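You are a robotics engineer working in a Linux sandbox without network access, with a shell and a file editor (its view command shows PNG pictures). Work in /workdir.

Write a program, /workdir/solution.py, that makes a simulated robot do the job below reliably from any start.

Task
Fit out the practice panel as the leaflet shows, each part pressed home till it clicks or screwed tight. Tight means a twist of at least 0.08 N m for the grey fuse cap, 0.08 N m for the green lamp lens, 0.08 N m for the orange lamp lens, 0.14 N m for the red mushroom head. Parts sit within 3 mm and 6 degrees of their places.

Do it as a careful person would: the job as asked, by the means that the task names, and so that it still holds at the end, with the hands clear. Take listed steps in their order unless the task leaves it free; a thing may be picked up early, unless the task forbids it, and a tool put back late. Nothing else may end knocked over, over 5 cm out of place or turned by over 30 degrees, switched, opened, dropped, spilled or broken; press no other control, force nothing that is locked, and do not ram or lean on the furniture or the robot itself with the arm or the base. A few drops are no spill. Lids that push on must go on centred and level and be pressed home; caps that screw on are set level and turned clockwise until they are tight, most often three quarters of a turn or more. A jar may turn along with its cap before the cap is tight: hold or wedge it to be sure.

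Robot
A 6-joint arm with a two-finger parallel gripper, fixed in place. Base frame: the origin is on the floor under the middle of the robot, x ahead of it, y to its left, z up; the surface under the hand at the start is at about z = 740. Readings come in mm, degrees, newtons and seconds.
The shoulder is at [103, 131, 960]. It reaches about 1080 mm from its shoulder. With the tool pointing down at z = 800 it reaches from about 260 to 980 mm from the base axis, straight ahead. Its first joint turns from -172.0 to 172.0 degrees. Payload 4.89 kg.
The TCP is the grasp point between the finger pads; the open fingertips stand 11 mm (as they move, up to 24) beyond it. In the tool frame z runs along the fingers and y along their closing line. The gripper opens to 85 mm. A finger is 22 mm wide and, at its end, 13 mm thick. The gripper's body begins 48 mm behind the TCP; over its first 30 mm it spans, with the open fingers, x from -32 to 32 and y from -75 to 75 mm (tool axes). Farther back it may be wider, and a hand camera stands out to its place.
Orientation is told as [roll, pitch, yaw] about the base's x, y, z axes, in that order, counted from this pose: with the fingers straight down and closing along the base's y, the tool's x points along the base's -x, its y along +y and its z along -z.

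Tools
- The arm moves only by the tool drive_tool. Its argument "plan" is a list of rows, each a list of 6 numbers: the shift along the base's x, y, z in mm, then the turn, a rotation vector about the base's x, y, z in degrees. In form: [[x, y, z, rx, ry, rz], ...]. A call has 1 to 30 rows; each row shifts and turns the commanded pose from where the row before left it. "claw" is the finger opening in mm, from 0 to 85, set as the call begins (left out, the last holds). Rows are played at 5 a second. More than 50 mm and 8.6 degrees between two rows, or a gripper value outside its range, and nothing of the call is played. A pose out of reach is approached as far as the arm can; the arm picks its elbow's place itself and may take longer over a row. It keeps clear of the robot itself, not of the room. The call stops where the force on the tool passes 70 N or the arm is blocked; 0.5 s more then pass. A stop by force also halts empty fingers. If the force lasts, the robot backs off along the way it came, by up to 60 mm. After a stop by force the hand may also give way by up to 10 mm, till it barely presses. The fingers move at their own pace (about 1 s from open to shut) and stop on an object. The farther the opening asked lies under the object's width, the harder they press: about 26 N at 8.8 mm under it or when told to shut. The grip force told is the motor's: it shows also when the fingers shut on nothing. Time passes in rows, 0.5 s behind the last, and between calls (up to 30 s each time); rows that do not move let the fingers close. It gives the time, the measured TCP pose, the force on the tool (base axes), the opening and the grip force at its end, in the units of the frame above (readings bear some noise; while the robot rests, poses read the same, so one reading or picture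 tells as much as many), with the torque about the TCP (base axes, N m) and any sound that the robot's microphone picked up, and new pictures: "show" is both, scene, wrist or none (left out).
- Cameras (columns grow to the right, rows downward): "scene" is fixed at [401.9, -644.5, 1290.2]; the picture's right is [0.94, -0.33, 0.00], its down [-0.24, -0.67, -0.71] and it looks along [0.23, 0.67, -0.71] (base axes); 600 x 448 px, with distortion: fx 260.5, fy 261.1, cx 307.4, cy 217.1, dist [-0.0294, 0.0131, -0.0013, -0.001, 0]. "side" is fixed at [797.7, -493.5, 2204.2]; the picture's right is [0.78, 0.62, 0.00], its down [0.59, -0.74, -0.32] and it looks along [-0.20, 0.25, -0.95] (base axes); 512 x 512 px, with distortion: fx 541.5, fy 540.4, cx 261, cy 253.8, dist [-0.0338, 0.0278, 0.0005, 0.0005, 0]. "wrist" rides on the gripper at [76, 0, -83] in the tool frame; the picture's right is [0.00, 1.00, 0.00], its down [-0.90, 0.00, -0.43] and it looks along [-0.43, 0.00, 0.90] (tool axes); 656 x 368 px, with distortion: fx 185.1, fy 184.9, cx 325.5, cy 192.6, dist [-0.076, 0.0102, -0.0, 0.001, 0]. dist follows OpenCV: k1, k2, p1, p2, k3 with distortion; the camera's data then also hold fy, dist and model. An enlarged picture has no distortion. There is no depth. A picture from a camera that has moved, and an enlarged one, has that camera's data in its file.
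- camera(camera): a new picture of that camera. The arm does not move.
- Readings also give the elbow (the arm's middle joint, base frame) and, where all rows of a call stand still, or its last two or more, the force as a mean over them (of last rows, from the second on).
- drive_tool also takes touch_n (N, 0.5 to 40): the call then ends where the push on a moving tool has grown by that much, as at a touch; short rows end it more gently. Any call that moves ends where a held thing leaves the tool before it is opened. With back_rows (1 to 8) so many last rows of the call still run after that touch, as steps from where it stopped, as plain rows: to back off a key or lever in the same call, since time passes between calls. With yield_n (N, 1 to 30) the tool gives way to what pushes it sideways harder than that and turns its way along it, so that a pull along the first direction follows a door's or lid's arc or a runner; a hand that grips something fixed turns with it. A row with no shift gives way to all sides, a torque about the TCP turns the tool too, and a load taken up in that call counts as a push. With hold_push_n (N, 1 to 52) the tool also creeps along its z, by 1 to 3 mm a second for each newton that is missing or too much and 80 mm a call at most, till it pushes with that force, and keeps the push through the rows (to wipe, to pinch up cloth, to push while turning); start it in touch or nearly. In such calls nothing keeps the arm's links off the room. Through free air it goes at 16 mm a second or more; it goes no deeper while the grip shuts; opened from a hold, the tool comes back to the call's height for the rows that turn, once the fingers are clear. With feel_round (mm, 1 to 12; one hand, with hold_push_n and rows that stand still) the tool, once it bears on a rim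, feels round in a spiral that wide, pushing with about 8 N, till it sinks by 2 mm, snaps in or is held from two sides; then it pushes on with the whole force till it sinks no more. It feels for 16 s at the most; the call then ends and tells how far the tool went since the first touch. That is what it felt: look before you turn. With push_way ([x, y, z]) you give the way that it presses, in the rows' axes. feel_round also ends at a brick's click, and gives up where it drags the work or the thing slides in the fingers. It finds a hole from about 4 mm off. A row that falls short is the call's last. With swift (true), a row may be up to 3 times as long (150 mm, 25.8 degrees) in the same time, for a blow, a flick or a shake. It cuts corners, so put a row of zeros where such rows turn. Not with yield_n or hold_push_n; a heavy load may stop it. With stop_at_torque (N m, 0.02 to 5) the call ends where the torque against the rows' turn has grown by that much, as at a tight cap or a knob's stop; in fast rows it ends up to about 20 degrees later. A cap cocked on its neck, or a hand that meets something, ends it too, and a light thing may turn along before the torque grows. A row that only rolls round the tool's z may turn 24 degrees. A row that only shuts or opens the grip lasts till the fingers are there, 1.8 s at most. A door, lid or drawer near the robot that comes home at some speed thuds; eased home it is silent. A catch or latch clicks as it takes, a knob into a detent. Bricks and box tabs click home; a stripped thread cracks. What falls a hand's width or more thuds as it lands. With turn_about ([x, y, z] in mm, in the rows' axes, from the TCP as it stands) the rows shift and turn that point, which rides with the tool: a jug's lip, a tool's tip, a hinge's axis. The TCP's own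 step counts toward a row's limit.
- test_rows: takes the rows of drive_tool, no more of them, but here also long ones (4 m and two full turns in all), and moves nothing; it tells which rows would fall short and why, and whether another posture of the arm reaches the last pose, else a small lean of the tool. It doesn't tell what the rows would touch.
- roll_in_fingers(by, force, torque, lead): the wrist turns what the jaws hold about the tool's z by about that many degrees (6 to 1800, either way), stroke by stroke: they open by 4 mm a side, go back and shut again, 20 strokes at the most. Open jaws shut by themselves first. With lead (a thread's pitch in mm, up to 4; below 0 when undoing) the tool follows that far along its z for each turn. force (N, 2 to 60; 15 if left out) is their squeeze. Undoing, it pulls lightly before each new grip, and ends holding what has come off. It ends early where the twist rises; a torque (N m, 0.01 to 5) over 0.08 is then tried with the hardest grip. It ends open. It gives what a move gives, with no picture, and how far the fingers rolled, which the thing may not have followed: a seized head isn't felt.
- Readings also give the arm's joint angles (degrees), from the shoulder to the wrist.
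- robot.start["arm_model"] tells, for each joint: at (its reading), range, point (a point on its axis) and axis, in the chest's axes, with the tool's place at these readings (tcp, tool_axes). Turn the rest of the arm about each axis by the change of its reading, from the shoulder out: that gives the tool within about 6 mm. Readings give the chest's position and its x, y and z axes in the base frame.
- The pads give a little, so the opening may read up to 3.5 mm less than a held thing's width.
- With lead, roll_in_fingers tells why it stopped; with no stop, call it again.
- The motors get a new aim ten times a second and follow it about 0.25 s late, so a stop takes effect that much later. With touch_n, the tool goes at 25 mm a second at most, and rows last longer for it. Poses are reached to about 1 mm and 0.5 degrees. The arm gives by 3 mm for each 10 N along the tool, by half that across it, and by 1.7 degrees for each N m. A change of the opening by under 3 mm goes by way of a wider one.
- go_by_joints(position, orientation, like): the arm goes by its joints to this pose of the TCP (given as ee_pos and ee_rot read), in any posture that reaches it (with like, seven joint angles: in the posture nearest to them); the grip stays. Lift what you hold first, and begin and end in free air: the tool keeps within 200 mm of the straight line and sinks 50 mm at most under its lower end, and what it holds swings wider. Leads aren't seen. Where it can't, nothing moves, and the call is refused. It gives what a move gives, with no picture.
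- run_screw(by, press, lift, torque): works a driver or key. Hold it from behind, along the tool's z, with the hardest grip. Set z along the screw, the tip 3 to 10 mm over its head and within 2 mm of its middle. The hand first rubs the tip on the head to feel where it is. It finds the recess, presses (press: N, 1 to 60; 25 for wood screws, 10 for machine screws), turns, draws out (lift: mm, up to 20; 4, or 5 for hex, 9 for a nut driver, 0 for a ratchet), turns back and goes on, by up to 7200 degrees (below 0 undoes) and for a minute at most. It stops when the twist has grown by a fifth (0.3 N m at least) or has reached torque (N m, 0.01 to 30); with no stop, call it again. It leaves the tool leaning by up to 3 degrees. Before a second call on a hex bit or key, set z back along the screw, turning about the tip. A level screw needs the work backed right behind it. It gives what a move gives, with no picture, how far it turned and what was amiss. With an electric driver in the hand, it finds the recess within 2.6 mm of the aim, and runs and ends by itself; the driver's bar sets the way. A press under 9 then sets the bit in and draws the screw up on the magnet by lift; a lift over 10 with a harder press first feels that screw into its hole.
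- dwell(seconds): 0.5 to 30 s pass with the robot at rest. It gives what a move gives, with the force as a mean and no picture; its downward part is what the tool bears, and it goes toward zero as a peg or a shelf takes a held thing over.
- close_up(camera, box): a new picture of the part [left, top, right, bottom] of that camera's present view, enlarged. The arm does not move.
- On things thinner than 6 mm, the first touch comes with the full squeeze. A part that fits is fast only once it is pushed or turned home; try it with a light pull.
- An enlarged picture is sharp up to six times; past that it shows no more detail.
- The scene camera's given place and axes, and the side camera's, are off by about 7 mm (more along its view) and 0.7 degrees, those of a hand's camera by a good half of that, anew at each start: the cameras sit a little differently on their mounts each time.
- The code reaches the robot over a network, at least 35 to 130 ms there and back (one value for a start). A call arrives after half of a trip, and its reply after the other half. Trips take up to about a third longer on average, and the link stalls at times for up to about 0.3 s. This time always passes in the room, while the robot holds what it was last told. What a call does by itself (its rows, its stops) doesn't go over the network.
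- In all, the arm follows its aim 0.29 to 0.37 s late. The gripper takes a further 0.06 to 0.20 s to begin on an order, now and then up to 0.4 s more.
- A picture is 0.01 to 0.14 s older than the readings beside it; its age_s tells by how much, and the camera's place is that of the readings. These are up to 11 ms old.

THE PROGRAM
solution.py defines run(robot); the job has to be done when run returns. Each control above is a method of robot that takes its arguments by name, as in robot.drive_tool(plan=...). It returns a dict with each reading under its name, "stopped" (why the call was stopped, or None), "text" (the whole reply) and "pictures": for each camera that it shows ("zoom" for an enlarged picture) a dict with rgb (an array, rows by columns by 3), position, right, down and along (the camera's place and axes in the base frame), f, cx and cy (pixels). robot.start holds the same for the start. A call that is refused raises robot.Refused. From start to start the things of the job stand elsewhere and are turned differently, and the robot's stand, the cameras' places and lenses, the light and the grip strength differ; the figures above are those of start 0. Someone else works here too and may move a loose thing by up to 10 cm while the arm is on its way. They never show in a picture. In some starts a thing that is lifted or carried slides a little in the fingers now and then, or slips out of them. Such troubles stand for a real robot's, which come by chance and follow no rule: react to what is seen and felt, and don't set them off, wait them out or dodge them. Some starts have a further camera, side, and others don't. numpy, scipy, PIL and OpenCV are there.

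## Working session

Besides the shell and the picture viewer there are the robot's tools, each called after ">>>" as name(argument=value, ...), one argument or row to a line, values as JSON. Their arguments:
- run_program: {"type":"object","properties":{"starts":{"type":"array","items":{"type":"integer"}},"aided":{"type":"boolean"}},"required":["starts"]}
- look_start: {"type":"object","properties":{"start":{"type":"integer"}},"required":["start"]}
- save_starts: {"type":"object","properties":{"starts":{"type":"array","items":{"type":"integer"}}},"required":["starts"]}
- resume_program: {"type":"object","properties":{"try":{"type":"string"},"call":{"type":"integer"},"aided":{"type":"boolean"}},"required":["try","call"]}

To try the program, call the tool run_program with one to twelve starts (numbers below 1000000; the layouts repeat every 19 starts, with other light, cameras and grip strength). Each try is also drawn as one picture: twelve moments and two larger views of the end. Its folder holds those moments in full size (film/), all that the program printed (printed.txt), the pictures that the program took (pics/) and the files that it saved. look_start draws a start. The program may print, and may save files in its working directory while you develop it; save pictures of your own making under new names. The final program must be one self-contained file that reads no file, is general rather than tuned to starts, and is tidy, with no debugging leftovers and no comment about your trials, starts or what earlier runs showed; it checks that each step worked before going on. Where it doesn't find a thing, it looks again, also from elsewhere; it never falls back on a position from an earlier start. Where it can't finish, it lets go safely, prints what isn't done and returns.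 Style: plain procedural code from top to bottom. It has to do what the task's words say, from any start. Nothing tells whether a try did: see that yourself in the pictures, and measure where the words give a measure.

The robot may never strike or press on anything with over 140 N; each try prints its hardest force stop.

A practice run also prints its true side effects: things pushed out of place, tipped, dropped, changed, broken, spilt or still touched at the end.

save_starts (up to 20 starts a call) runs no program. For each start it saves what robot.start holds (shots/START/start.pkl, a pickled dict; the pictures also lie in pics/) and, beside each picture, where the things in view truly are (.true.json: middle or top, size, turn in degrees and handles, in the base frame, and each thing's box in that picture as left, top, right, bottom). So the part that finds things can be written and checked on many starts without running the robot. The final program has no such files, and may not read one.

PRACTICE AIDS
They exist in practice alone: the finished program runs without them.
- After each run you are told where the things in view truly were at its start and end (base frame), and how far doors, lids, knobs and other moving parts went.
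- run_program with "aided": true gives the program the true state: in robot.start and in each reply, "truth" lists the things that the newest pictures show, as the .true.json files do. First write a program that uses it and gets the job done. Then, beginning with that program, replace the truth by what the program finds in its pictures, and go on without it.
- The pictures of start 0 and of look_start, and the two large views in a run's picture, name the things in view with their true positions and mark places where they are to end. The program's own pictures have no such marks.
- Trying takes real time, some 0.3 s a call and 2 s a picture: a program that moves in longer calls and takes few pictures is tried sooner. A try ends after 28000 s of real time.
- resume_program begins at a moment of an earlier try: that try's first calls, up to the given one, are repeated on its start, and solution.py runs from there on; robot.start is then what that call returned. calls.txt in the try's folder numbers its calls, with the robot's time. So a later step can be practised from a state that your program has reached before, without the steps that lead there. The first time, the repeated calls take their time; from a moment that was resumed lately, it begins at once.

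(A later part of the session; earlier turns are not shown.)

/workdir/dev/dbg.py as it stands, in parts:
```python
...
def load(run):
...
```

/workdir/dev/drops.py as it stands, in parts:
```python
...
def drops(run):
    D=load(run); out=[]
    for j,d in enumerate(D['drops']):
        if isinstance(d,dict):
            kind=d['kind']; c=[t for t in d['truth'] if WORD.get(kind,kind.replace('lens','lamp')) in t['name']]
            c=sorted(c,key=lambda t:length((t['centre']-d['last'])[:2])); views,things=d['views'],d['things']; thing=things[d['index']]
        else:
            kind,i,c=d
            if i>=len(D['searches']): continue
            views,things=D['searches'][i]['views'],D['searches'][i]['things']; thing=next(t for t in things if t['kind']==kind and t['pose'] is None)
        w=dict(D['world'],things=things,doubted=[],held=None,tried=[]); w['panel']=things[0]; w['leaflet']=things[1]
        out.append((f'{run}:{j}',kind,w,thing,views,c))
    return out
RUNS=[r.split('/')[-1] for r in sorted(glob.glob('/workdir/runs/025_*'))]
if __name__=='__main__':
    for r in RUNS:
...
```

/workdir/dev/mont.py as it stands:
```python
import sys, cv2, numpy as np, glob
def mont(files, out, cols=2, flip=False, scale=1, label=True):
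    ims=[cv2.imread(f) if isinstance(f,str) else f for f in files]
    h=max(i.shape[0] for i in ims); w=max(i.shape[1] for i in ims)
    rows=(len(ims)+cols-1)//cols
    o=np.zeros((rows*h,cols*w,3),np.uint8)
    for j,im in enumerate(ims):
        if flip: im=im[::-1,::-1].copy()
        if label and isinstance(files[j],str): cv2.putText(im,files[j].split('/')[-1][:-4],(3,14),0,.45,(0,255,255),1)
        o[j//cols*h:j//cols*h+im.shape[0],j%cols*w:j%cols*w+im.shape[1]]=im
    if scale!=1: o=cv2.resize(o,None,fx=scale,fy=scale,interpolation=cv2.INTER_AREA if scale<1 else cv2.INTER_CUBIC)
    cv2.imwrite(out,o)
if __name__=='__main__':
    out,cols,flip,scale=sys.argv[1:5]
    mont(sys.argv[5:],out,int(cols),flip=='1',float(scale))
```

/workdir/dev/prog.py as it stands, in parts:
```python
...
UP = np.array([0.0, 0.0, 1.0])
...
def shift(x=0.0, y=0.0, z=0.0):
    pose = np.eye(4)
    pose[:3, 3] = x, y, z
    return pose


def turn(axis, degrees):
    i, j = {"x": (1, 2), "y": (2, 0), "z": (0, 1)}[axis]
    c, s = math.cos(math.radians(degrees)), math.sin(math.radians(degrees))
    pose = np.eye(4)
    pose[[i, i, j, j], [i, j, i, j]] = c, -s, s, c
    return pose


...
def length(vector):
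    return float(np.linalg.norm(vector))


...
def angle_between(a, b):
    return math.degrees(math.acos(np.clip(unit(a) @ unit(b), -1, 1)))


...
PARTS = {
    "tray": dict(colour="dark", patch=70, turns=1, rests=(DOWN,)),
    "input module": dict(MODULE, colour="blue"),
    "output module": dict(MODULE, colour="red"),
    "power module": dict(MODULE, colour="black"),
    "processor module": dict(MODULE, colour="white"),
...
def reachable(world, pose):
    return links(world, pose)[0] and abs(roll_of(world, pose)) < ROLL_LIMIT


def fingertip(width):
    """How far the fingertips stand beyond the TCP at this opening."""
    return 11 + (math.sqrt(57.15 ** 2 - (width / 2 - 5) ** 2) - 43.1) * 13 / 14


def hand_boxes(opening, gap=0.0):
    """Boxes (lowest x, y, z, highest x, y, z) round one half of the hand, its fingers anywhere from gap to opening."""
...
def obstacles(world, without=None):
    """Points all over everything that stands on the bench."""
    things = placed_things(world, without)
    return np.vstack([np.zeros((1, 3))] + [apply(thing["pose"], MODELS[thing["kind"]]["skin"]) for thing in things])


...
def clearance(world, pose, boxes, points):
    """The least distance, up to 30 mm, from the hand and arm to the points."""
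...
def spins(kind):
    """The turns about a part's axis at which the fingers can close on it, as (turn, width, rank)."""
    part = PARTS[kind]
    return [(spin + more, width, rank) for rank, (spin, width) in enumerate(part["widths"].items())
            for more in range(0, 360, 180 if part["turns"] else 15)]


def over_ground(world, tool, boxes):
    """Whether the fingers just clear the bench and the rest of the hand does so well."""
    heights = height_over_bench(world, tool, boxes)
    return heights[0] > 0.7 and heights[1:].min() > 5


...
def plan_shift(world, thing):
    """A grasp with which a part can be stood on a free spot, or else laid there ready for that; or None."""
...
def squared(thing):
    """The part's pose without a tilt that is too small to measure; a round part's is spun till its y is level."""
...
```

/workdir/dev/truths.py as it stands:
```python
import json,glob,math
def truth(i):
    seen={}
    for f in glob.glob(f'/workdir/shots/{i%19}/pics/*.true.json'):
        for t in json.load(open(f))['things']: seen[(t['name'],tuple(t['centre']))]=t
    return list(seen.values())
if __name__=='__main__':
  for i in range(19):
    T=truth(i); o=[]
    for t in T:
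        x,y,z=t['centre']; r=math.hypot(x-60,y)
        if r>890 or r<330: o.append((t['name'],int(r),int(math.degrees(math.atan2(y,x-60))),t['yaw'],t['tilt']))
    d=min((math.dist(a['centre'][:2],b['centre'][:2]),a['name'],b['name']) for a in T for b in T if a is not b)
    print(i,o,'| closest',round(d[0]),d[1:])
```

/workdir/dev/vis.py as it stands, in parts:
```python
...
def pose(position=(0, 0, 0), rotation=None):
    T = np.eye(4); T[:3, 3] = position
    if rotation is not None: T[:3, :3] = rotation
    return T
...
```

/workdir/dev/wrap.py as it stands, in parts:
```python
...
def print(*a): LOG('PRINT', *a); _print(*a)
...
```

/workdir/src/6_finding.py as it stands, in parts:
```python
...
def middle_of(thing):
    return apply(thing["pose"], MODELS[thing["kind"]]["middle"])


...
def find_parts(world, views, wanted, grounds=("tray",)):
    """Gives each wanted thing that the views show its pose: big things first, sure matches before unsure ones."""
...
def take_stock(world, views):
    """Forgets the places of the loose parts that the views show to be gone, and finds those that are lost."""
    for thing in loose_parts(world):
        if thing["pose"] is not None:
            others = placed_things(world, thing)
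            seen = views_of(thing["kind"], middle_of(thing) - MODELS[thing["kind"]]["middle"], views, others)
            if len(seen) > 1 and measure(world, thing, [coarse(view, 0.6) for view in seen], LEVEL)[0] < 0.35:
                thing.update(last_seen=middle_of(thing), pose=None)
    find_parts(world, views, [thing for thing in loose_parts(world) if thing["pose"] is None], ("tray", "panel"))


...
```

```bash
cd /workdir; cat src/2_models.py; cat src/3_vision.py
```

```text
# ---------------------------------------------------------------- what the things look like
# A shape is a list of convex bodies, each a colour and its corners. A part's shape stands on
# z = 0, turned as it sits in the panel. The panel's x runs to its back and its y to its left.

def block(colour, x, y, size_x, size_y, bottom, top, bevel=0.0):
    insets = bevel * (1 - np.eye(3)) if bevel else np.zeros((1, 3))
    half = np.array([size_x, size_y, top - bottom]) / 2
    signs = np.array(list(itertools.product((-1, 1), repeat=3)))
    return [(colour, np.vstack([(x, y, (bottom + top) / 2) + signs * (half - inset) for inset in insets]))]


def walls(colour, x, y, size_x, size_y, bottom, top, wall):
    bodies = []
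    for side in (-1, 1):
        bodies += block(colour, x, y + side * (size_y - wall) / 2, size_x, wall, bottom, top)
        bodies += block(colour, x + side * (size_x - wall) / 2, y, wall, size_y - 2 * wall, bottom, top)
    return bodies


def lathe(colour, x, y, *profile):
    """A round body from (radius, height) pairs."""
    sides = 32 if profile[0][0] > 4 else 20
    angles = np.arange(sides) * 2 * np.pi / sides
    ring = np.c_[np.cos(angles), np.sin(angles), np.zeros(sides)] * 2 / (1 + np.cos(np.pi / sides))
    return [(colour, np.vstack([ring * radius + (x, y, z) for radius, z in profile]))]


def module_shape(colour, top):
    return block(colour, 0, 0, 56, 30, 5, 56, 1.5) + block(colour, 0, 0, 56, 30, 0, 7) + top


def terminal_shape(colour, size, screws):
    bodies = block(colour, 0, 0, size, 17, 8.2, 24.3, 1) + block(colour, 0, 0, size - 1.8, 11.3, 0, 9.2)
    for i in range(screws):
        bodies += lathe("steel", (i - (screws - 1) / 2) * 5.2, 0, (1.8, 24.3), (1.8, 24.6))
    return bodies


def relay_shape():
    bodies = block("veiled black", 0, 0, 28, 21, 7, 9.8) + lathe("copper", 0, 0, (5.9, 13), (5.9, 31.2))
    bodies += block("veiled steel", 0, 0, 20.6, 12.8, 31.2, 32.7)
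    for side in (-1, 1):
        bodies += block("veiled steel", 9.55 * side, 0, 1.5, 12.8, 10, 31.2)
    return bodies + block("unseen", 0, 0, 28, 21, 9.8, 41) + block("unseen", 0, 0, 20, 12, 0, 7)


def fuse_shape():
    return (lathe("steel", 0, 0, (4.9, 0), (4.9, 9)) + lathe("white", 0, 0, (4.7, 9), (4.7, 29))
            + lathe("steel", 0, 0, (4.9, 29), (4.9, 37.3), (4.2, 38)))


def cap_shape(colour, bore, *profile):
    return lathe(colour, 0, 0, *profile) + lathe(colour, 0, 0, (bore, -0.05), (bore, 0.05))


def lens_shape(colour):
    return cap_shape(colour, 11.5, (14.8, 0), (15, 14), (13.55, 19.5), (8, 23))


def mushroom_shape():
    head = lathe("red", 0, 0, (19.9, 13.8), (19.9, 21.8), (15.8, 25.9), (6, 28))
    return cap_shape("red", 6.5, (12, 0), (12, 13.8)) + head


def panel_shape():
    bodies = block("white", -3, 0, 210, 410, -3, 30, 3)
    for i, colour in enumerate(("black", "white", "blue", "red")):
        bodies += walls(colour, 15, 165 - 50 * i, 64, 38, 30, 43.85, 3.5)
        bodies += block("yellow", 18.65 + 5 * i, 165 - 50 * i, 5.8, 22.5, 30, 35.7)
    for y in (-50, -100, -150):
        bodies += block("black", 20, y, 65.9, 30, 28, 43.7, 1.95) + block("black", 20, y, 31.2, 26.4, 41.7, 51.7)
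        for dx, dy in itertools.product((-26, 26), (-9, 0, 9)):
            bodies += lathe("steel", 20 + dx, y + dy, (2.75, 44.4), (2.75, 44.65))
    for y in (160, 95):
        bodies += lathe("black", -65, y, (12, 30), (12, 34.3), (11.5, 34.8))
        bodies += lathe("black", -65, y, (9, 34.8), (9, 51.65))
        bodies += lathe("black", -65, y, (5.5, 51.6), (5.5, 51.7))
    for y, colour in ((15, "green"), (-55, "orange")):
        bodies += lathe(colour, -65, y, (16.9, 30), (16.9, 36.9), (16.1, 37.7))
        bodies += lathe("white", -65, y, (10.9, 37.7), (10.9, 44.75), (10.3, 45.35))
        bodies += lathe("unseen", -65, y, (5, 45), (5, 54))
    bodies += lathe("yellow", -65, -145, (30, 29.9), (30, 30.05))
    bodies += lathe("black", -65, -145, (13.9, 30), (13.9, 48.8), (13.3, 49.4))
    bodies += lathe("steel", -65, -145, (6, 49.4), (6, 59.7), (5.2, 60.5))
    for side in (-1, 1):
        bodies += block("dark", 83, -85 + 103.05 * side, 31.8, 4, 28, 58.7, 0.8)
        bodies += block("dark", 83 + 11.75 * side, -85, 1.5, 202, 30, 55.5)
        bodies += block("unseen", -3, 212 * side, 122, 20, 0, 6)
    return bodies


def tray_shape():
    bodies = block("dark", 0, 0, 133.4, 158.3, -2, 6, 1.5)
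    for y in (-50, 0, 50):
        bodies += walls("dark", 40.7, y, 38, 31, 6, 15.7, 3)
    bodies += walls("dark", -34.2, 59, 38, 21, 6, 12, 3) + walls("dark", -34.2, 20, 28, 21, 6, 12, 3)
    return bodies + lathe("dark", -34.2, -21.4, (10, 6), (10, 19.6)) + lathe("dark", -34.2, -61.3, (10, 6), (10, 19.6))


def leaflet_shape():
    corners = np.array([(x, y, z) for y in (-207, 207) for x, z in ((0, 0), (150, 263), (192, 0))], float)
    return [("paper", corners), ("unseen", corners * (1, 1.05, 1))]


SHAPES = {
    "panel": panel_shape(),
    "tray": tray_shape(),
    "leaflet": leaflet_shape(),
    "power module": module_shape("black", block("yellow", -10, 0, 26, 20, 55, 57.3, 0.3)),
    "processor module": module_shape("white", block("dark", -10, 0, 26, 20, 55, 57.3, 0.3)),
    "input module": module_shape("blue", walls("green", -8, 0, 34, 18, 56, 64, 2.5)),
    "output module": module_shape("red", walls("orange", -8, 0, 23.6, 18, 56, 64, 2.5)),
    "green terminal block": terminal_shape("green", 30, 5),
    "orange terminal block": terminal_shape("orange", 19.6, 3),
    "relay": relay_shape(),
    "duct cover": block("grey", 0, 0, 31, 200, 0, 9.5, 0.6),
    "fuse": fuse_shape(),
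    "fuse cap": cap_shape("dark", 9.5, (12.8, 0), (12.9, 26), (10.8, 28)),
    "mushroom head": mushroom_shape(),
    "orange lens": lens_shape("orange"),
    "green lens": lens_shape("green"),
}


def sample_edges(corners, hull, spacing):
    """Rows of point, direction, both faces' normals and weight along a body's edges."""
    rows, normals = [], hull.equations[:, :3]
    for face, neighbours in enumerate(hull.neighbors):
        for k, other in enumerate(neighbours):
            if other > face and normals[face] @ normals[other] < 0.9999:
                a, b = corners[np.delete(hull.simplices[face], k)]
                span = length(b - a)
                count = max(1, round(span / spacing))
                rest = np.r_[(b - a) / span, normals[face], normals[other], span / count / spacing]
                rows += [np.r_[a + (b - a) * (i + 0.5) / count, rest] for i in range(count)]
    return np.array(rows)


def sample_faces(corners, hull, spacing):
    """Rows of point and normal, spread evenly over a body's faces."""
    triangles = corners[hull.simplices]
    sides = triangles[:, 1:] - triangles[:, :1]
    areas = np.cumsum(np.linalg.norm(np.cross(sides[:, 0], sides[:, 1]), axis=1) / 2)
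    index = np.arange(max(1, round(areas[-1] / spacing ** 2))) + 0.5
    face = np.searchsorted(areas, index / len(index) * areas[-1])
    shares = index[:, None] * (0.75488, 0.56984) % 1
    shares = np.where(shares.sum(1, keepdims=True) > 1, 1 - shares, shares)
    return np.c_[triangles[face, 0] + (shares[:, :, None] * sides[face]).sum(1), hull.equations[face, :3]]


def build_model(shape):
    """What is needed to find a thing in pictures and to keep clear of it."""
    corners = np.vstack([points for _, points in shape])
    low, high = corners.min(0), corners.max(0)
    spacing = math.sqrt(length(high - low)) / 5
    edges, faces, colours, planes, spheres, skin = [], [], [], [], [], []
    for colour, points in shape:
        hull, middle = ConvexHull(points), points.mean(0)
        skin += [sample_edges(points, hull, 6)[:, :3], sample_faces(points, hull, 12)[:, :3]]
        planes.append(np.unique(hull.equations.round(5), axis=0))
        spheres.append(np.r_[middle, np.linalg.norm(points - middle, axis=1).max()])
        if colour != "unseen":
            edges.append(sample_edges(points, hull, spacing))
            faces.append(sample_faces(points, hull, 2 * spacing))
            colours += [colour] * len(faces[-1])
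    skin = np.vstack(skin)
    return {"edges": np.vstack(edges), "faces": np.vstack(faces), "colours": np.array(colours), "planes": planes,
            "spheres": np.array(spheres), "opaque": np.array([colour != "unseen" for colour, _ in shape]),
            "skin": skin[np.unique((skin / 2.5).round(), axis=0, return_index=True)[1]],
            "corners": corners[ConvexHull(corners).vertices], "middle": (low + high) / 2, "size": high - low,
            "aspects": {}}


DOWN, ON_END, ON_SIDE, UPSIDE_DOWN = (0, 0, -1), (1, 0, 0), (0, 1, 0), (0, 0, 1)

# colour, patch: a part shows as a patch of this colour, at least this wide.
# turns: how often it looks the same in a full turn (0: it is round). rests: the sides that it can lie on.
# widths: what the fingers close on, by the grip's turn about the part's axis, the best first.
# tips: the fingertips' heights on the standing part, the best first. waist: the height of a slanted grip.
# along: the places along a long part at which it can be lifted or pressed.
# depth: how far over its seat it starts to go in. push: the force that puts it there.
# slack: how far over its seat it may seem to be once it is in, if that is more than 2.
# lead, torque, travel: its thread's pitch, the twist to tighten it with, and how far down the thread takes it.
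MODULE = dict(patch=18, turns=1, rests=(DOWN, ON_END, ON_SIDE, (-1, 0, 0), (0, -1, 0), UPSIDE_DOWN),
              widths={90: 56, 0: 30}, tips=(30, 38), waist=32, depth=14, push=25)
BOX = dict(patch=7, turns=2, rests=(DOWN, ON_END, ON_SIDE, UPSIDE_DOWN))
TERMINAL = dict(BOX, tips=(11, 13), waist=16, depth=8, push=14)
ROUND = dict(patch=11, turns=0, rests=(DOWN, ON_END, UPSIDE_DOWN), push=5)
LENS = dict(ROUND, widths={0: 30}, tips=(5,), waist=9, depth=16, lead=1.5, torque=0.12, travel=2.9)
PARTS = {
    "tray": dict(colour="dark", patch=70, turns=1, rests=(DOWN,)),
    "input module": dict(MODULE, colour="blue"),
    "output module": dict(MODULE, colour="red"),
    "power module": dict(MODULE, colour="black"),
    "processor module": dict(MODULE, colour="white"),
    "duct cover": dict(BOX, colour="grey", patch=35, rests=(DOWN,), widths={90: 31}, tips=(1.5, 3), waist=5,
                       along=(0, 75, -75), depth=9, push=10, slack=4.5),
    "mushroom head": dict(ROUND, colour="red", rests=(DOWN, ON_END, (0.868, 0, -0.497), UPSIDE_DOWN), widths={0: 39.8},
                          tips=(7, 11), waist=18, depth=11, lead=1.5, torque=0.2, travel=4.5),
    "orange lens": dict(LENS, colour="orange"),
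    "green lens": dict(LENS, colour="green"),
    "green terminal block": dict(TERMINAL, colour="green", widths={90: 30, 0: 17}),
    "orange terminal block": dict(TERMINAL, colour="orange", widths={90: 19.6, 0: 17}),
    "fuse cap": dict(ROUND, colour="dark", widths={0: 25.8}, tips=(11, 15), waist=15, depth=23,
                     lead=2, torque=0.12, travel=3.8),
    "relay": dict(BOX, colour="veiled steel", widths={90: 28, 0: 21}, tips=(17, 24), waist=25, depth=7, push=25),
    "fuse": dict(ROUND, colour="white", patch=5, rests=(DOWN, ON_END), widths={0: 9.8}, tips=(25,), waist=22, depth=22),
}

# The leaflet's steps in order: the part, its seat on the panel, and the step that it builds on.
STEPS = [
    ("power module", (15, 165, 30), None),
    ("processor module", (15, 115, 30), None),
    ("input module", (15, 65, 30), None),
    ("output module", (15, 15, 30), None),
    ("green terminal block", (7, 65, 86), 2),
    ("orange terminal block", (7, 15, 86), 3),
    ("relay", (20, -50, 45), None),
    ("relay", (20, -100, 45), None),
    ("relay", (20, -150, 45), None),
    ("duct cover", (83, -85, 51), None),
    ("fuse", (-65, 160, 30), None),
    ("fuse", (-65, 95, 30), None),
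    ("fuse cap", (-65, 160, 45), 10),
    ("fuse cap", (-65, 95, 45), 11),
    ("mushroom head", (-65, -145, 50), None),
    ("orange lens", (-65, -55, 38.5), None),
    ("green lens", (-65, 15, 38.5), None),
]
MODELS = {kind: build_model(shape) for kind, shape in SHAPES.items()}


# ---------------------------------------------------------------- matching models to pictures

# Each colour beside the bench top's: log of red / green, of blue / green and of brightness,
# then how far its hue and its brightness may stray.
COLOURS = {
    "bench": (0.00, 0.00, -0.10, 0.018, 0.30),
    "red": (0.88, 0.20, -0.60, 0.15, 0.40),
    "orange": (0.42, -0.70, -0.30, 0.17, 0.40),
    "yellow": (0.02, -1.10, 0.00, 0.18, 0.30),
    "green": (-0.80, -0.33, -0.55, 0.18, 0.40),
    "blue": (-0.37, 0.68, -0.65, 0.12, 0.40),
    "black": (-0.09, 0.17, -1.10, 0.04, 0.28),
    "dark": (-0.11, 0.19, -0.70, 0.04, 0.25),
    "grey": (-0.12, 0.20, -0.15, 0.04, 0.25),
    "steel": (-0.08, 0.14, -0.05, 0.04, 0.35),
    "white": (-0.09, 0.16, 0.15, 0.04, 0.25),
    "paper": (-0.09, 0.16, 0.10, 0.04, 0.35),
    "veiled black": (-0.05, 0.08, -0.70, 0.03, 0.30),
    "veiled steel": (-0.06, 0.07, -0.05, 0.03, 0.30),
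    "copper": (0.08, 0.05, -0.55, 0.04, 0.25),
}
BENCH_HUE = np.array([0.087, -0.235])
DIRECTIONS = 8


def pixel(view, points):
    seen = (points - view["pose"][:3, 3]) @ view["pose"][:3, :3]
    return view["f"] * seen[..., :2] / np.maximum(seen[..., 2:], 1) + view["centre"]


def in_picture(view, pixels, margin=4):
    height, width = view["rgb"].shape[:2]
    return ((pixels > margin) & (pixels < (width - 1 - margin, height - 1 - margin))).all(-1)


def point_at(view, pixels, z):
    """Where the line of sight through the pixels comes down to this height."""
    flat = (np.asarray(pixels, float) - view["centre"]) / view["f"]
    rays = np.concatenate([flat, np.ones_like(flat[..., :1])], -1) @ view["pose"][:3, :3].T
    return view["pose"][:3, 3] + rays * (z - view["pose"][2, 3]) / np.minimum(rays[..., 2:], -0.05)


def tones(rgb):
    return cv2.GaussianBlur(16 * np.sqrt(rgb.astype(np.float32) + 4), (0, 0), 0.8)


def hues(rgb):
    """Log of red / green, of blue / green and of brightness, less the bench top's."""
    red, green, blue = cv2.split(np.log(cv2.GaussianBlur(rgb.astype(np.float32), (0, 0), 0.6) + 12))
    values = np.dstack([red - green, blue - green, (red + green + blue) / 3])
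    sample = values[::3, ::3].reshape(-1, 3)
    bench = np.r_[BENCH_HUE, np.median(sample[:, 2])]
    for reach in (0.08, 0.05, 0.03):
        alike = np.linalg.norm(sample[:, :2] - bench[:2], axis=1) < reach
        if alike.mean() > 0.03:
            bench = np.median(sample[alike], axis=0)
    return values - bench.astype(np.float32)


def feature_maps(rgb):
    """How strong an edge each pixel has in each direction, then how likely it is of each colour, from 0 to 255."""
    channels, maps = cv2.split(tones(rgb)), []
    slopes = [(cv2.Sobel(channel, -1, 1, 0) / 8, cv2.Sobel(channel, -1, 0, 1) / 8) for channel in channels]
    across = [np.sqrt(sum((du * math.sin(angle) - dv * math.cos(angle)) ** 2 for du, dv in slopes))
              for angle in np.arange(DIRECTIONS) * math.pi / DIRECTIONS]
    for i in range(DIRECTIONS):
        edge = np.maximum(across[i] - across[i - DIRECTIONS // 2], 0)
        maps.append(cv2.GaussianBlur(edge / (edge + 5), (0, 0), 0.7))
    red, blue, light = cv2.split(hues(rgb))
    likeness = [np.exp(-(((red - r) ** 2 + (blue - b) ** 2) / hue ** 2 + ((light - lit) / shade) ** 2).clip(0, 80) / 4)
                for r, b, lit, hue, shade in COLOURS.values()]
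    maps += [like / (like + likeness[0] + 0.1) for like in likeness]
    return np.uint8(255 * np.array(maps))


def coarse(view, grain):
    """The view with pixels about this many mm wide, and with its feature maps."""
    scale = view["grain"] / grain if view["grain"] < 0.8 * grain else 1.0
    if scale not in view["coarse"]:
        rgb = cv2.resize(view["rgb"], None, fx=scale, fy=scale, interpolation=cv2.INTER_AREA)
        view["coarse"][scale] = dict(view, rgb=rgb, f=view["f"] * scale, centre=(view["centre"] + 0.5) * scale - 0.5,
                                     grain=view["grain"] / scale, tones=tones(rgb), maps=feature_maps(rgb), coarse={})
    return view["coarse"][scale]


def hidden(model, points, eye):
    """Which points the model's bodies hide from the eye, all in the model's axes."""
    result, rays = np.zeros(len(points), bool), unit(eye - points)
    middles, radii = model["spheres"][:, :3], model["spheres"][:, 3:]
    squares = (middles ** 2).sum(1, keepdims=True) - 2 * middles @ points.T + (points ** 2).sum(1)
    close = squares - (middles @ rays.T - (points * rays).sum(1)).clip(0) ** 2 < radii ** 2
    for i in np.flatnonzero(close.any(1) & model["opaque"]):
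        planes, near = model["planes"][i], close[i] & ~result
        depth = points[near] @ planes[:, :3].T + planes[:, 3] + 0.03
        rate = rays[near] @ planes[:, :3].T
        crossing = -depth / np.where(abs(rate) < 1e-9, 1e-9, rate)
        inward = rate <= -1e-9
        result[near] = np.where(inward, crossing, 0).max(1).clip(0) < np.where(inward, 1e9, crossing).min(1)
    return result


def hidden_by(things, points, view):
    """Which points the things hide from the view."""
    result = np.zeros(len(points), bool)
    for thing in things:
        back = inverse(thing["pose"])
        result |= hidden(MODELS[thing["kind"]], apply(back, points), apply(back, view["pose"][:3, 3]))
    return result


def visible_edges(model, eye):
    """The outlines and sharp creases that show from the eye."""
    edges = model["edges"]
    rays = eye - edges[:, :3]
    first, second = (rays * edges[:, 6:9]).sum(1) > 0, (rays * edges[:, 9:12]).sum(1) > 0
    sharp = (edges[:, 6:9] * edges[:, 9:12]).sum(1) < 0.8
    edges = edges[(first != second) | (first & sharp)]
    return edges[~hidden(model, edges[:, :3], eye)]


def aspect(model, eye):
    """A thinned set of the edges, and of the coloured points, that show from about this side."""
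    side = tuple((5 * unit(eye - model["middle"])).round())
    if side not in model["aspects"]:
        eye = model["middle"] + 400 * unit(np.array(side))
        count = int(60 + length(model["size"]))
        edges, faces = visible_edges(model, eye), model["faces"]
        shares = np.cumsum(edges[:, 12].clip(0, 1))
        edges = edges[np.searchsorted(shares, (np.arange(count) + 0.5) / count * shares[-1])]
        facing = (unit(eye - faces[:, :3]) * faces[:, 3:]).sum(1).clip(0)
        shares = np.cumsum(facing * ~hidden(model, faces[:, :3], eye))
        chosen = np.searchsorted(shares, (np.arange(count) + 0.5) / count * shares[-1])
        layers = [DIRECTIONS + list(COLOURS).index(name) for name in model["colours"][chosen]]
        model["aspects"][side] = edges, faces[chosen, :3], np.array(layers)
    return model["aspects"][side]


def agreement(kind, pose, view, offsets):
    """How well the edges and the colours of a coarse view agree with the pose under each shift."""
    model = MODELS[kind]
    edges, faces, layers = aspect(model, apply(inverse(pose), view["pose"][:3, 3]))
    pixels = pixel(view, apply(pose, np.vstack([edges[:, :3], faces])))
    along = pixel(view, apply(pose, edges[:, :3] + edges[:, 3:6])) - pixels[:len(edges)]
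    directions = (np.arctan2(along[:, 1], along[:, 0]) / np.pi * DIRECTIONS).round().astype(int) % DIRECTIONS
    middle = pixel(view, apply(pose, model["middle"]) + np.eye(4, 3))
    steps = (offsets @ (middle[:3] - middle[3])).round().astype(int)
    _, height, width = view["maps"].shape
    u, v = pixels.round().astype(int).T
    index = (np.r_[directions, layers] * height + v) * width + u + (steps[:, 1] * width + steps[:, 0])[:, None]
    inside = in_picture(view, pixels).reshape(2, -1)
    values = view["maps"].take(index, mode="clip").reshape(len(offsets), 2, -1)
    return np.einsum("ijk,jk->ij", values, np.float32(inside / 255)) / np.maximum(inside.sum(1), 0.6 * len(edges))


def search(kind, poses, views, span, step, rise=0):
    """Each pose shifted, up to span level and rise upright, to where it agrees best, as (score, pose), best first."""
    line = np.arange(-span, span + 0.01, step)
    offsets = np.array(list(itertools.product(line, line, np.arange(-rise, rise + 0.01, step))))
    found = []
    for pose in poses:
        scores = np.mean([agreement(kind, pose, view, offsets).prod(1) for view in views], axis=0)
        found.append((math.sqrt(scores.max()), shift(*offsets[scores.argmax()]) @ pose))
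    return sorted(found, key=lambda entry: -entry[0])


def trace(kind, pose, view, reach, screens=()):
    """Looks across each visible edge for the picture's own edge, up to reach pixels to either side."""
    edges = visible_edges(MODELS[kind], apply(inverse(pose), view["pose"][:3, 3]))
    points = apply(pose, edges[:, :3])
    edges = edges[in_picture(view, pixel(view, points)) & ~hidden_by(screens, points, view)]
    if len(edges) < 10:
        return None
    pixels = pixel(view, apply(pose, edges[:, :3]))
    along = unit(pixel(view, apply(pose, edges[:, :3] + edges[:, 3:6])) - pixels)
    across = along[:, ::-1] * (1, -1)
    steps = np.arange(-reach - 1, reach + 1.25, 0.5)
    places = pixels[:, None] + steps[:, None] * across[:, None]
    profile = sum(cv2.remap(view["tones"], np.float32(places + side * along[:, None]), None, cv2.INTER_LINEAR,
                            borderMode=cv2.BORDER_REPLICATE) for side in (-1.5, 0, 1.5)) / 3
    slope = np.linalg.norm(profile[:, 2:] - profile[:, :-2], axis=2)
    before, middle, after, steps = slope[:, :-2], slope[:, 1:-1], slope[:, 2:], steps[2:-2]
    peaks = (middle >= before) & (middle > after)
    merit = peaks * middle / (middle + 8) * np.exp(-0.5 * (steps / (0.6 * reach)) ** 2)
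    best = np.arange(len(edges)), merit.argmax(1)
    a, b, c = before[best], middle[best], after[best]
    seen = (merit[best] > 0) & (b > 2.5)
    miss = np.where(seen, steps[best[1]] + 0.25 * (a - c) / np.minimum(a - 2 * b + c, -1e-6), 0)
    return {"view": view, "points": edges[:, :3], "pixels": pixels + across * miss[:, None], "across": across,
            "miss": miss, "share": edges[:, 12].clip(0, 1), "strength": seen * b / (b + 10)}


def misses(traced, pose, camera):
    """The weighted distances in pixels between the model's edges and the traced ones."""
    pixels = pixel(dict(traced["view"], pose=camera), apply(pose, traced["points"]))
    return ((pixels - traced["pixels"]) * traced["across"]).sum(1) * np.sqrt(traced["strength"] * traced["share"])


def refine(kind, pose, views, freedom, reaches, screens=()):
    """Fits the pose to the views' edges; freedom's rows are the shifts and turns that it may make."""
    for reach in reaches:
        traces = [traced for traced in (trace(kind, pose, view, reach, screens) for view in views) if traced]

        def errors(amounts):
            trial = moved(pose, amounts @ freedom)
            return np.concatenate([misses(t, trial, t["view"]["pose"]) for t in traces] + [0.1 * amounts])

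        amounts = least_squares(errors, np.zeros(len(freedom)), loss="cauchy", f_scale=reach / 5, max_nfev=8).x
        pose = moved(pose, amounts @ freedom)
    return pose


def fit_quality(kind, pose, views, screens=()):
    """For each view, the share of the model's visible edges that lie on an edge of the picture."""
    shares = []
    for view in views:
        traced = trace(kind, pose, view, 3, screens)
        hit = np.minimum(traced["strength"] * 2.5, 1) * np.exp(-0.5 * traced["miss"] ** 2) if traced else None
        shares.append(float(np.average(hit, weights=traced["share"])) if traced else 0.0)
    return shares


def looks_alike(first, second):
    a, b = np.array(COLOURS.get(first, COLOURS["steel"])), np.array(COLOURS[second])
    return first == "paper" or length(a[:2] - b[:2]) < 2 * (a[3] + b[3]) and abs(a[2] - b[2]) < 0.62


def covered(view, things, colour=None, rim=0.0):
    """The pixels on the things, or up to rim mm from them; with a colour, only on their bodies that look like it."""
    mask = np.zeros(view["rgb"].shape[:2], np.uint8)
    for thing in things:
        for name, corners in SHAPES[thing["kind"]]:
            if colour is None or looks_alike(name, colour):
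                pixels = pixel(view, apply(thing["pose"], corners))
                if abs(pixels).max() < 1e4:
                    cv2.fillConvexPoly(mask, cv2.convexHull(pixels.round().astype(np.int32)), 1)
    return cv2.dilate(mask, np.ones((2 * round(rim / view["grain"]) + 1,) * 2, np.uint8)) > 0


def colour_map(view, colour):
    return view["maps"][DIRECTIONS + list(COLOURS).index(colour)] / np.float32(255)


def patches(view, colour, least, explained=False):
    """The middles of a coarse view's unexplained patches of this colour that are at least so many mm wide."""
    mask = np.uint8((colour_map(view, colour) > 0.55) & np.logical_not(explained))
    mask = cv2.morphologyEx(mask, cv2.MORPH_OPEN, np.ones((3, 3), np.uint8))
    _, _, stats, middles = cv2.connectedComponentsWithStats(mask)
    return middles[1:][stats[1:, cv2.CC_STAT_AREA] * view["grain"] ** 2 > least ** 2]
```

```bash
cd /workdir/dev; python3 - <<'EOF'
import glob
from mont import mont
pics=sorted(glob.glob('/workdir/runs/026_start12/pics/*zoom.png'),key=lambda p:int(p.split('/')[-1].split('_')[0]))
mont([pics[i] for i in (152,153,154,156,157,158)],'/tmp/a.png',2)
mont([pics[i] for i in (41,42,43,45,46,47)],'/tmp/b.png',2)
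EOF
sed -n 33,46p ../runs/026_start12/log.txt | cut -c1-200
```

```text
318s c133 p41 shut 55.90 42.40 [0.10 -0.20 2.60]
326s c135 p41 DROP processor module [507.60 344.30 925.20] [[[463.00 305.00 798.00] 84 -95.00]]
326s c136 p41 shut 0.00 31.00 [0.00 0.40 0.70]
331s c136 p41 PRINT processor module: it slipped out of the fingers
338s c142 p44 search 3 [[processor module None]] 7.34
386s c157 p51 short 6 [-1.54 -1.74 4.65 -0.04 -0.29 -0.05] [35.90 14.50 0.00 86.30 111.50 81.10 37.10]
435s c184 p65 search 18 [[processor module None]] 10.46
665s c226 p86 search 3 [[processor module None]] 0.29
739s c262 p104 search 18 [[processor module None]] 7.15
841s c280 p113 PRINT processor module: it is nowhere to be seen
841s c280 p113 grasp input module [534.47 586.27 772.28] [0.00 0.00 1.00] 56 56 68.00 0.00
871s c282 p114 measure 1 input module 0.73 [-0.50 -0.72 0.00 0.00 0.00 -0.12]
881s c288 p114 shut 55.90 41.20 [0.10 0.00 -0.10]
888s c290 p114 DROP input module [530.50 358.80 925.20] [[[529.00 668.00 755.00] 90 -139.00]]
```

View /tmp/a.png

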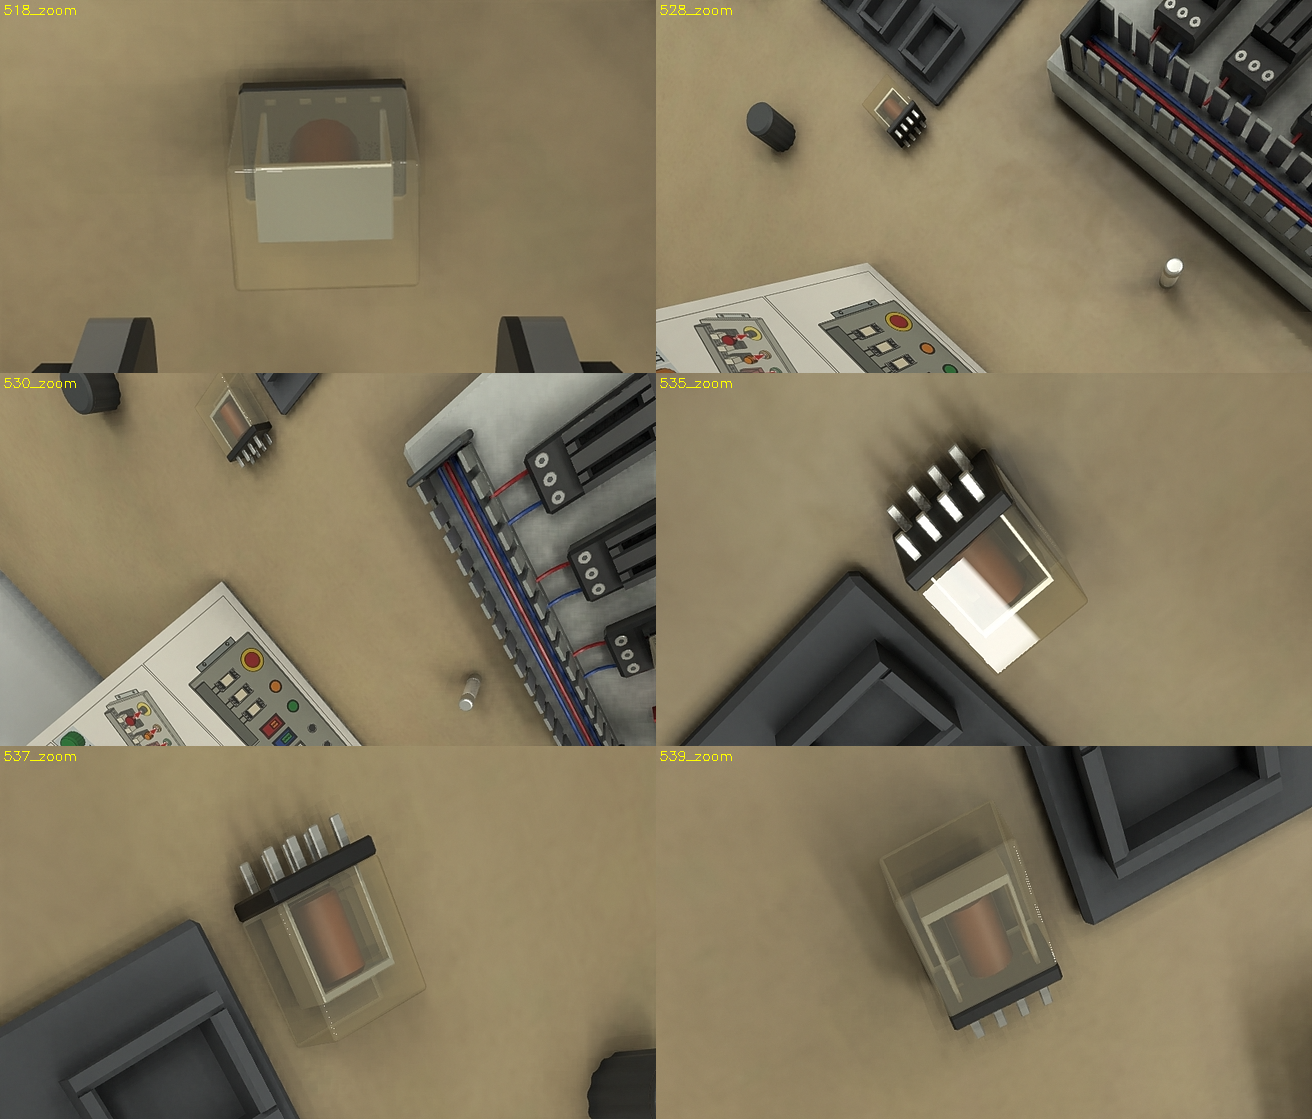

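View /tmp/b.png

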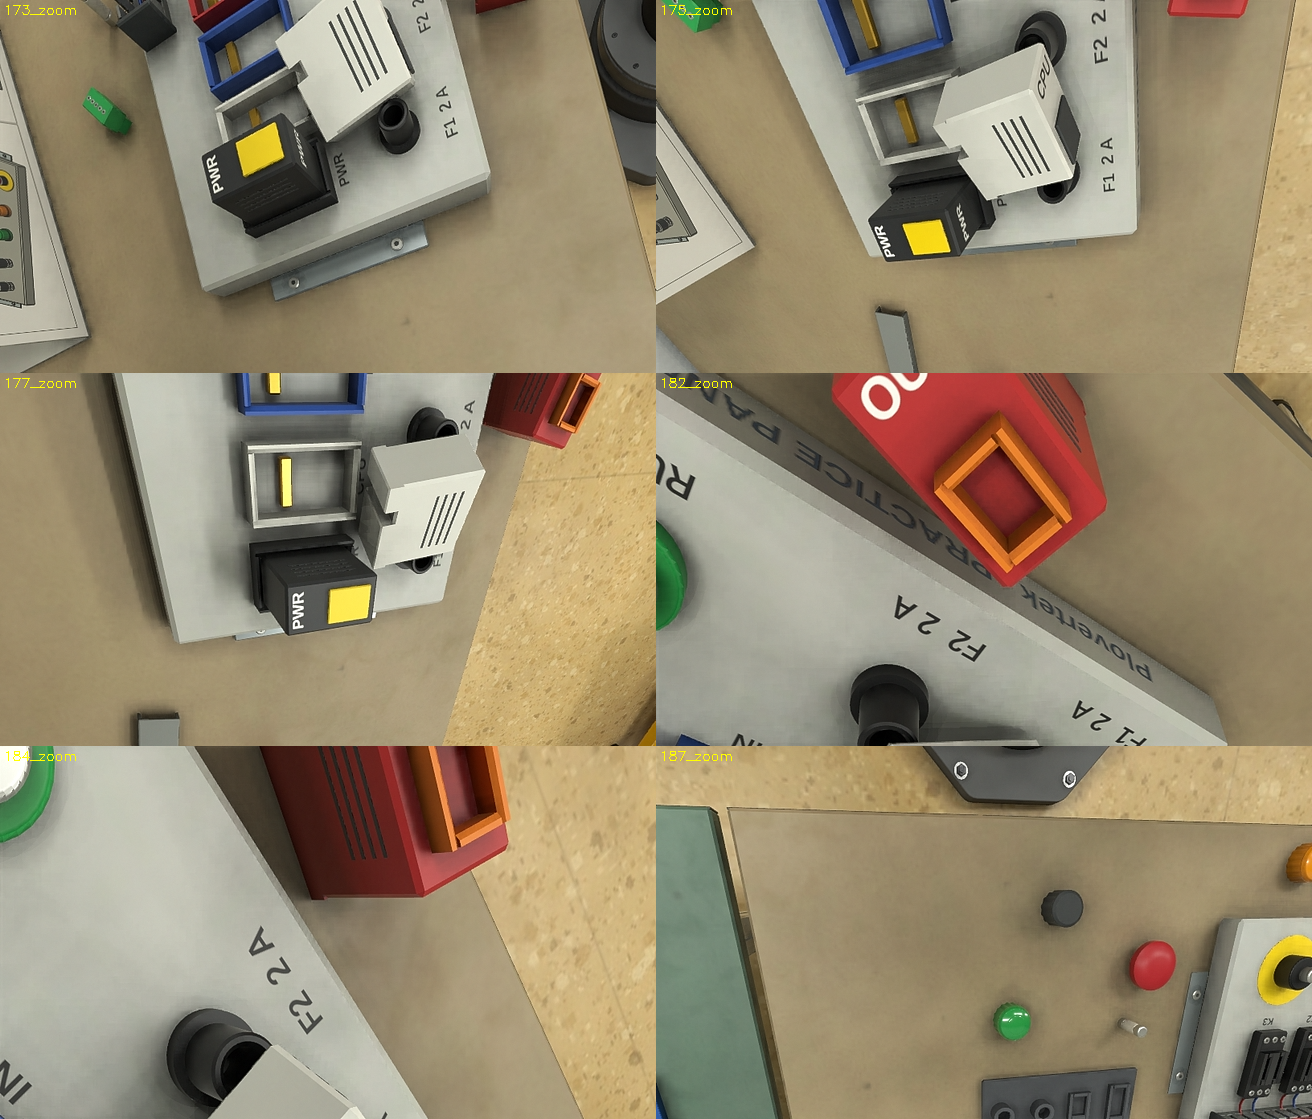

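```bash
cd /workdir/dev; cat drops.py; cat ld.py; cat > t21.py <<'EOF'
from dbg import *
import time
CASES=[('026_start12',6,'relay'),('026_start5',1,'processor module'),('026_start1',2,'green terminal block'),('026_start17',3,'relay')]
def case(run,kind,near):
    D=load(run); w=dict(D['world'])
    for i,s in enumerate(D['searches'][1:],1):
        lost=[t for t in s['things'] if t['kind']==kind and t['pose'] is None and t['last_seen'] is not None and length((t['last_seen']-near)[:2])<130]
        if lost: break
    w['things']=[dict(t) for t in s['things']]; w['panel']=w['things'][0]; w['doubted']=[]; w['tried']=[]; w['held']=None
    thing=[t for t in w['things'] if t['kind']==kind and t['pose'] is None and t['last_seen'] is not None][0]
    return D,w,thing,s['views']
if __name__=='__main__':
    out=[]
    for run,kind,near in [('026_start12','relay',(696,-101,0)),('026_start5','processor module',(700,200,0)),('026_start1','green terminal block',(600,-50,0)),('026_start17','relay',(580,-80,0))]:
        D,w,thing,views=case(run,kind,np.array(near))
        find_parts(w,views,[thing],('tray','panel'))
        print(run,kind,middle_of(thing),thing['pose'][:3,:3].round(2).tolist())
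        out.append((run,{k:v for k,v in w.items() if k!='lens'},[t is thing for t in w['things']].index(True)))
    pickle.dump(out,open('/tmp/cases.pkl','wb'))
EOF
python3 t21.py
```

```text
from dbg import *
WORD={'relay': 'relay', 'duct cover': 'duct', 'fuse': 'white fuse', 'fuse cap': 'cap', 'mushroom head': 'mush'}
def drops(run):
    D=load(run); out=[]
    for j,d in enumerate(D['drops']):
        if isinstance(d,dict):
            kind=d['kind']; c=[t for t in d['truth'] if WORD.get(kind,kind.replace('lens','lamp')) in t['name']]
            c=sorted(c,key=lambda t:length((t['centre']-d['last'])[:2])); views,things=d['views'],d['things']; thing=things[d['index']]
        else:
            kind,i,c=d
            if i>=len(D['searches']): continue
            views,things=D['searches'][i]['views'],D['searches'][i]['things']; thing=next(t for t in things if t['kind']==kind and t['pose'] is None)
        w=dict(D['world'],things=things,doubted=[],held=None,tried=[]); w['panel']=things[0]; w['leaflet']=things[1]
        out.append((f'{run}:{j}',kind,w,thing,views,c))
    return out
RUNS=[r.split('/')[-1] for r in sorted(glob.glob('/workdir/runs/025_*'))]
if __name__=='__main__':
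    for r in RUNS:
        for name,kind,w,thing,views,c in drops(r):
            thing['pose']=None; t0=time.time()
            find_parts(w,views,[thing],('tray','panel'))
            print(name,kind,len(views),[(t['centre'],t['tilt'],t['foot_top_z']) for t in c[:1]],'->',None if thing['pose'] is None else (middle_of(thing).round(),round(angle_between(thing['pose'][:3,2],UP))),round(time.time()-t0,1),flush=True)
import glob,sys,time,pickle
sys.path.insert(0,'/workdir/dev')
src=''.join(open(f).read() for f in sorted(glob.glob('/workdir/src/[0-9]*.py')))
open('/workdir/dev/prog.py','w').write(src+'\nDBG={}\ndef LOG(*a): pass\n')
from prog import *
026_start12 relay [ 696.32 -101.47  750.78] [[-1.0, 0.0, -0.04], [0.04, 0.0, -1.0], [0.0, -1.0, 0.0]]
026_start5 processor module [749.96 191.23 755.31] [[0.04, 0.0, 1.0], [1.0, 0.0, -0.04], [0.0, 1.0, 0.0]]
026_start1 green terminal block [592.99 -46.53 785.15] [[0.0, -0.01, 1.0], [0.0, 1.0, 0.01], [-1.0, 0.0, 0.0]]
026_start17 relay [541.95 -62.35 780.65] [[0.06, 0.0, -1.0], [1.0, 0.0, 0.06], [0.0, -1.0, 0.0]]
```

```bash
cd /workdir/dev; cat > t22.py <<'EOF'
from dbg import *
import prog
for run,w,i in pickle.load(open('/tmp/cases.pkl','rb')):
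    thing=w['things'][i]; thing['pose']=squared(thing); t0=time.time()
    g=plan_shift(w,thing)
    print(run,thing['kind'],g and (g['span'],g['opening'],round(angle_between((thing['pose']@g['tool'])[:3,2],-UP)),g['grip'][:3,3].round(1)),round(time.time()-t0,1))
    kind=thing['kind']; points=obstacles(w,thing); pose=thing['pose']; best=[]
    for (spin,width,rank),lean,bite,aside,z in itertools.product(spins(kind),range(-180,180,10),(12,9,6,4,2.5,0,-2,-4,-7),(0,3,-3,6,-6,8.5,-8.5),(0,)):
        base=shift(0,0,PARTS[kind]['waist'])@turn('z',spin)@turn('y',180+lean); tool=pose@base@shift(aside,0,bite-fingertip(width))
        sl=angle_between(tool[:3,2],-UP)
        if sl<68 and reachable(w,tool):
            b=hand_boxes(width+7,width)
            if over_ground(w,tool,b): best.append((round(clearance(w,tool,b,points),1),round(sl),bite,aside,spin))
    for bite in (12,9,6,4,2.5,0,-2,-4,-7): print('   ',sorted([b for b in best if b[2]==bite],reverse=True)[:3])
EOF
python3 t22.py; cd ..; python3 - <<'EOF'
import glob,sys
sys.path.insert(0,'dev')
from mont import mont
P=lambda r:sorted(glob.glob(f'/workdir/runs/{r}/pics/*zoom.png'),key=lambda p:int(p.split('/')[-1].split('_')[0]))
a,b,c=P('026_start5'),P('026_start1'),P('026_start17')
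mont([a[34],a[35],b[48],b[49],c[65],c[66]],'/tmp/a.png',2)
EOF
```

```text
026_start12 relay None 6.7
    [(np.float64(-3.3), 60, 12, 8.5, 270), (np.float64(-3.3), 60, 12, 8.5, 90), (np.float64(-3.3), 50, 12, 8.5, 90)]
    [(np.float64(-1.6), 60, 9, 8.5, 270), (np.float64(-2.0), 60, 9, 8.5, 90), (np.float64(-2.3), 50, 9, 8.5, 270)]
    [(np.float64(-1.6), 60, 6, 8.5, 270), (np.float64(-1.8), 60, 6, 8.5, 90), (np.float64(-1.8), 50, 6, 8.5, 90)]
    [(np.float64(-0.3), 50, 4, 8.5, 90), (np.float64(-0.3), 40, 4, 8.5, 90), (np.float64(-0.3), 40, 4, -8.5, 270)]
    [(np.float64(-0.0), 20, 2.5, 8.5, 90), (np.float64(-0.0), 20, 2.5, -8.5, 270), (np.float64(-0.0), 10, 2.5, 8.5, 90)]
    [(np.float64(-0.0), 60, 0, 8.5, 270), (np.float64(-0.0), 20, 0, 8.5, 90), (np.float64(-0.0), 20, 0, -8.5, 270)]
    [(np.float64(-0.0), 60, -2, 8.5, 270), (np.float64(-0.0), 60, -2, 6, 270), (np.float64(-0.0), 50, -2, 8.5, 270)]
    [(np.float64(0.1), 60, -4, 8.5, 270), (np.float64(0.1), 60, -4, 6, 270), (np.float64(0.1), 20, -4, 8.5, 90)]
    [(np.float64(0.1), 60, -7, 8.5, 270), (np.float64(0.1), 60, -7, 6, 270), (np.float64(0.1), 60, -7, 3, 270)]
026_start5 processor module (56, 68.0, 0, array([32. ,  0. ,  7.6])) 2.1
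    [(np.float64(23.0), 10, 12, -3, 270), (np.float64(21.4), 10, 12, 0, 270), (np.float64(20.1), 10, 12, 3, 270)]
    [(np.float64(29.2), 20, 9, -6, 270), (np.float64(28.4), 10, 9, -8.5, 270), (np.float64(26.8), 10, 9, -6, 270)]
    [(np.float64(30.0), 20, 6, -6, 270), (np.float64(30.0), 20, 6, -8.5, 270), (np.float64(30.0), 10, 6, -8.5, 270)]
    [(np.float64(30.0), 30, 4, -6, 270), (np.float64(30.0), 30, 4, -8.5, 270), (np.float64(30.0), 20, 4, -6, 270)]
    [(np.float64(30.0), 30, 2.5, -6, 270), (np.float64(30.0), 30, 2.5, -8.5, 270), (np.float64(30.0), 20, 2.5, -6, 270)]
    [(np.float64(30.0), 30, 0, -6, 270), (np.float64(30.0), 30, 0, -8.5, 270), (np.float64(30.0), 20, 0, -6, 270)]
    [(np.float64(30.0), 30, -2, -3, 270), (np.float64(30.0), 30, -2, -6, 270), (np.float64(30.0), 30, -2, -8.5, 270)]
    [(np.float64(30.0), 30, -4, -3, 270), (np.float64(30.0), 30, -4, -6, 270), (np.float64(30.0), 30, -4, -8.5, 270)]
    [(np.float64(30.0), 30, -7, 0, 270), (np.float64(30.0), 30, -7, -3, 270), (np.float64(30.0), 30, -7, -6, 270)]
026_start1 green terminal block None 14.9
    [(np.float64(-6.4), 50, 12, 8.5, 0), (np.float64(-6.9), 60, 12, 8.5, 0), (np.float64(-6.9), 60, 12, 6, 0)]
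    [(np.float64(-6.4), 50, 9, 8.5, 0), (np.float64(-6.9), 60, 9, 8.5, 0), (np.float64(-6.9), 60, 9, 6, 0)]
    [(np.float64(-5.5), 40, 6, 8.5, 0), (np.float64(-6.2), 40, 6, -3, 0), (np.float64(-6.3), 30, 6, 3, 180)]
    [(np.float64(-5.4), 40, 4, 8.5, 0), (np.float64(-6.1), 60, 4, 0, 0), (np.float64(-6.2), 40, 4, -3, 0)]
    [(np.float64(-5.4), 40, 2.5, 8.5, 0), (np.float64(-5.5), 20, 2.5, 6, 180), (np.float64(-5.5), 20, 2.5, -6, 0)]
    [(np.float64(-4.5), 30, 0, 8.5, 0), (np.float64(-4.5), 30, 0, -8.5, 180), (np.float64(-4.7), 20, 0, 8.5, 180)]
    [(np.float64(-2.7), 20, -2, 8.5, 180), (np.float64(-2.7), 20, -2, -8.5, 0), (np.float64(-3.0), 60, -2, 8.5, 0)]
    [(np.float64(-1.0), 60, -4, 8.5, 0), (np.float64(-1.0), 60, -4, 6, 0), (np.float64(-1.8), 50, -4, 8.5, 0)]
    [(np.float64(-0.5), 60, -7, 8.5, 0), (np.float64(-0.5), 60, -7, 6, 0), (np.float64(-0.5), 50, -7, 8.5, 0)]
026_start17 relay None 5.0
    [(np.float64(-4.2), 40, 12, 8.5, 270), (np.float64(-5.1), 30, 12, 8.5, 270), (np.float64(-5.1), 30, 12, -8.5, 90)]
    [(np.float64(-3.7), 40, 9, 8.5, 270), (np.float64(-3.9), 30, 9, 8.5, 270), (np.float64(-3.9), 30, 9, -8.5, 90)]
    [(np.float64(-2.1), 20, 6, 8.5, 270), (np.float64(-2.1), 20, 6, -8.5, 90), (np.float64(-2.4), 10, 6, 8.5, 270)]
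    [(np.float64(-1.7), 10, 4, 8.5, 270), (np.float64(-1.7), 10, 4, 8.5, 270), (np.float64(-1.7), 10, 4, -8.5, 90)]
    [(np.float64(-1.7), 20, 2.5, 8.5, 270), (np.float64(-1.7), 20, 2.5, -8.5, 90), (np.float64(-1.7), 10, 2.5, 8.5, 270)]
    [(np.float64(-0.8), 20, 0, 8.5, 270), (np.float64(-0.8), 20, 0, -8.5, 90), (np.float64(-0.8), 10, 0, 8.5, 270)]
    [(np.float64(-0.8), 30, -2, 8.5, 90), (np.float64(-0.8), 30, -2, 6, 90), (np.float64(-0.8), 30, -2, 3, 90)]
    [(np.float64(-0.1), 30, -4, 8.5, 90), (np.float64(-0.1), 30, -4, 6, 90), (np.float64(-0.1), 30, -4, 3, 90)]
    [(np.float64(2.7), 10, -7, 8.5, 270), (np.float64(2.7), 10, -7, -8.5, 90), (np.float64(2.6), 20, -7, 8.5, 270)]
```

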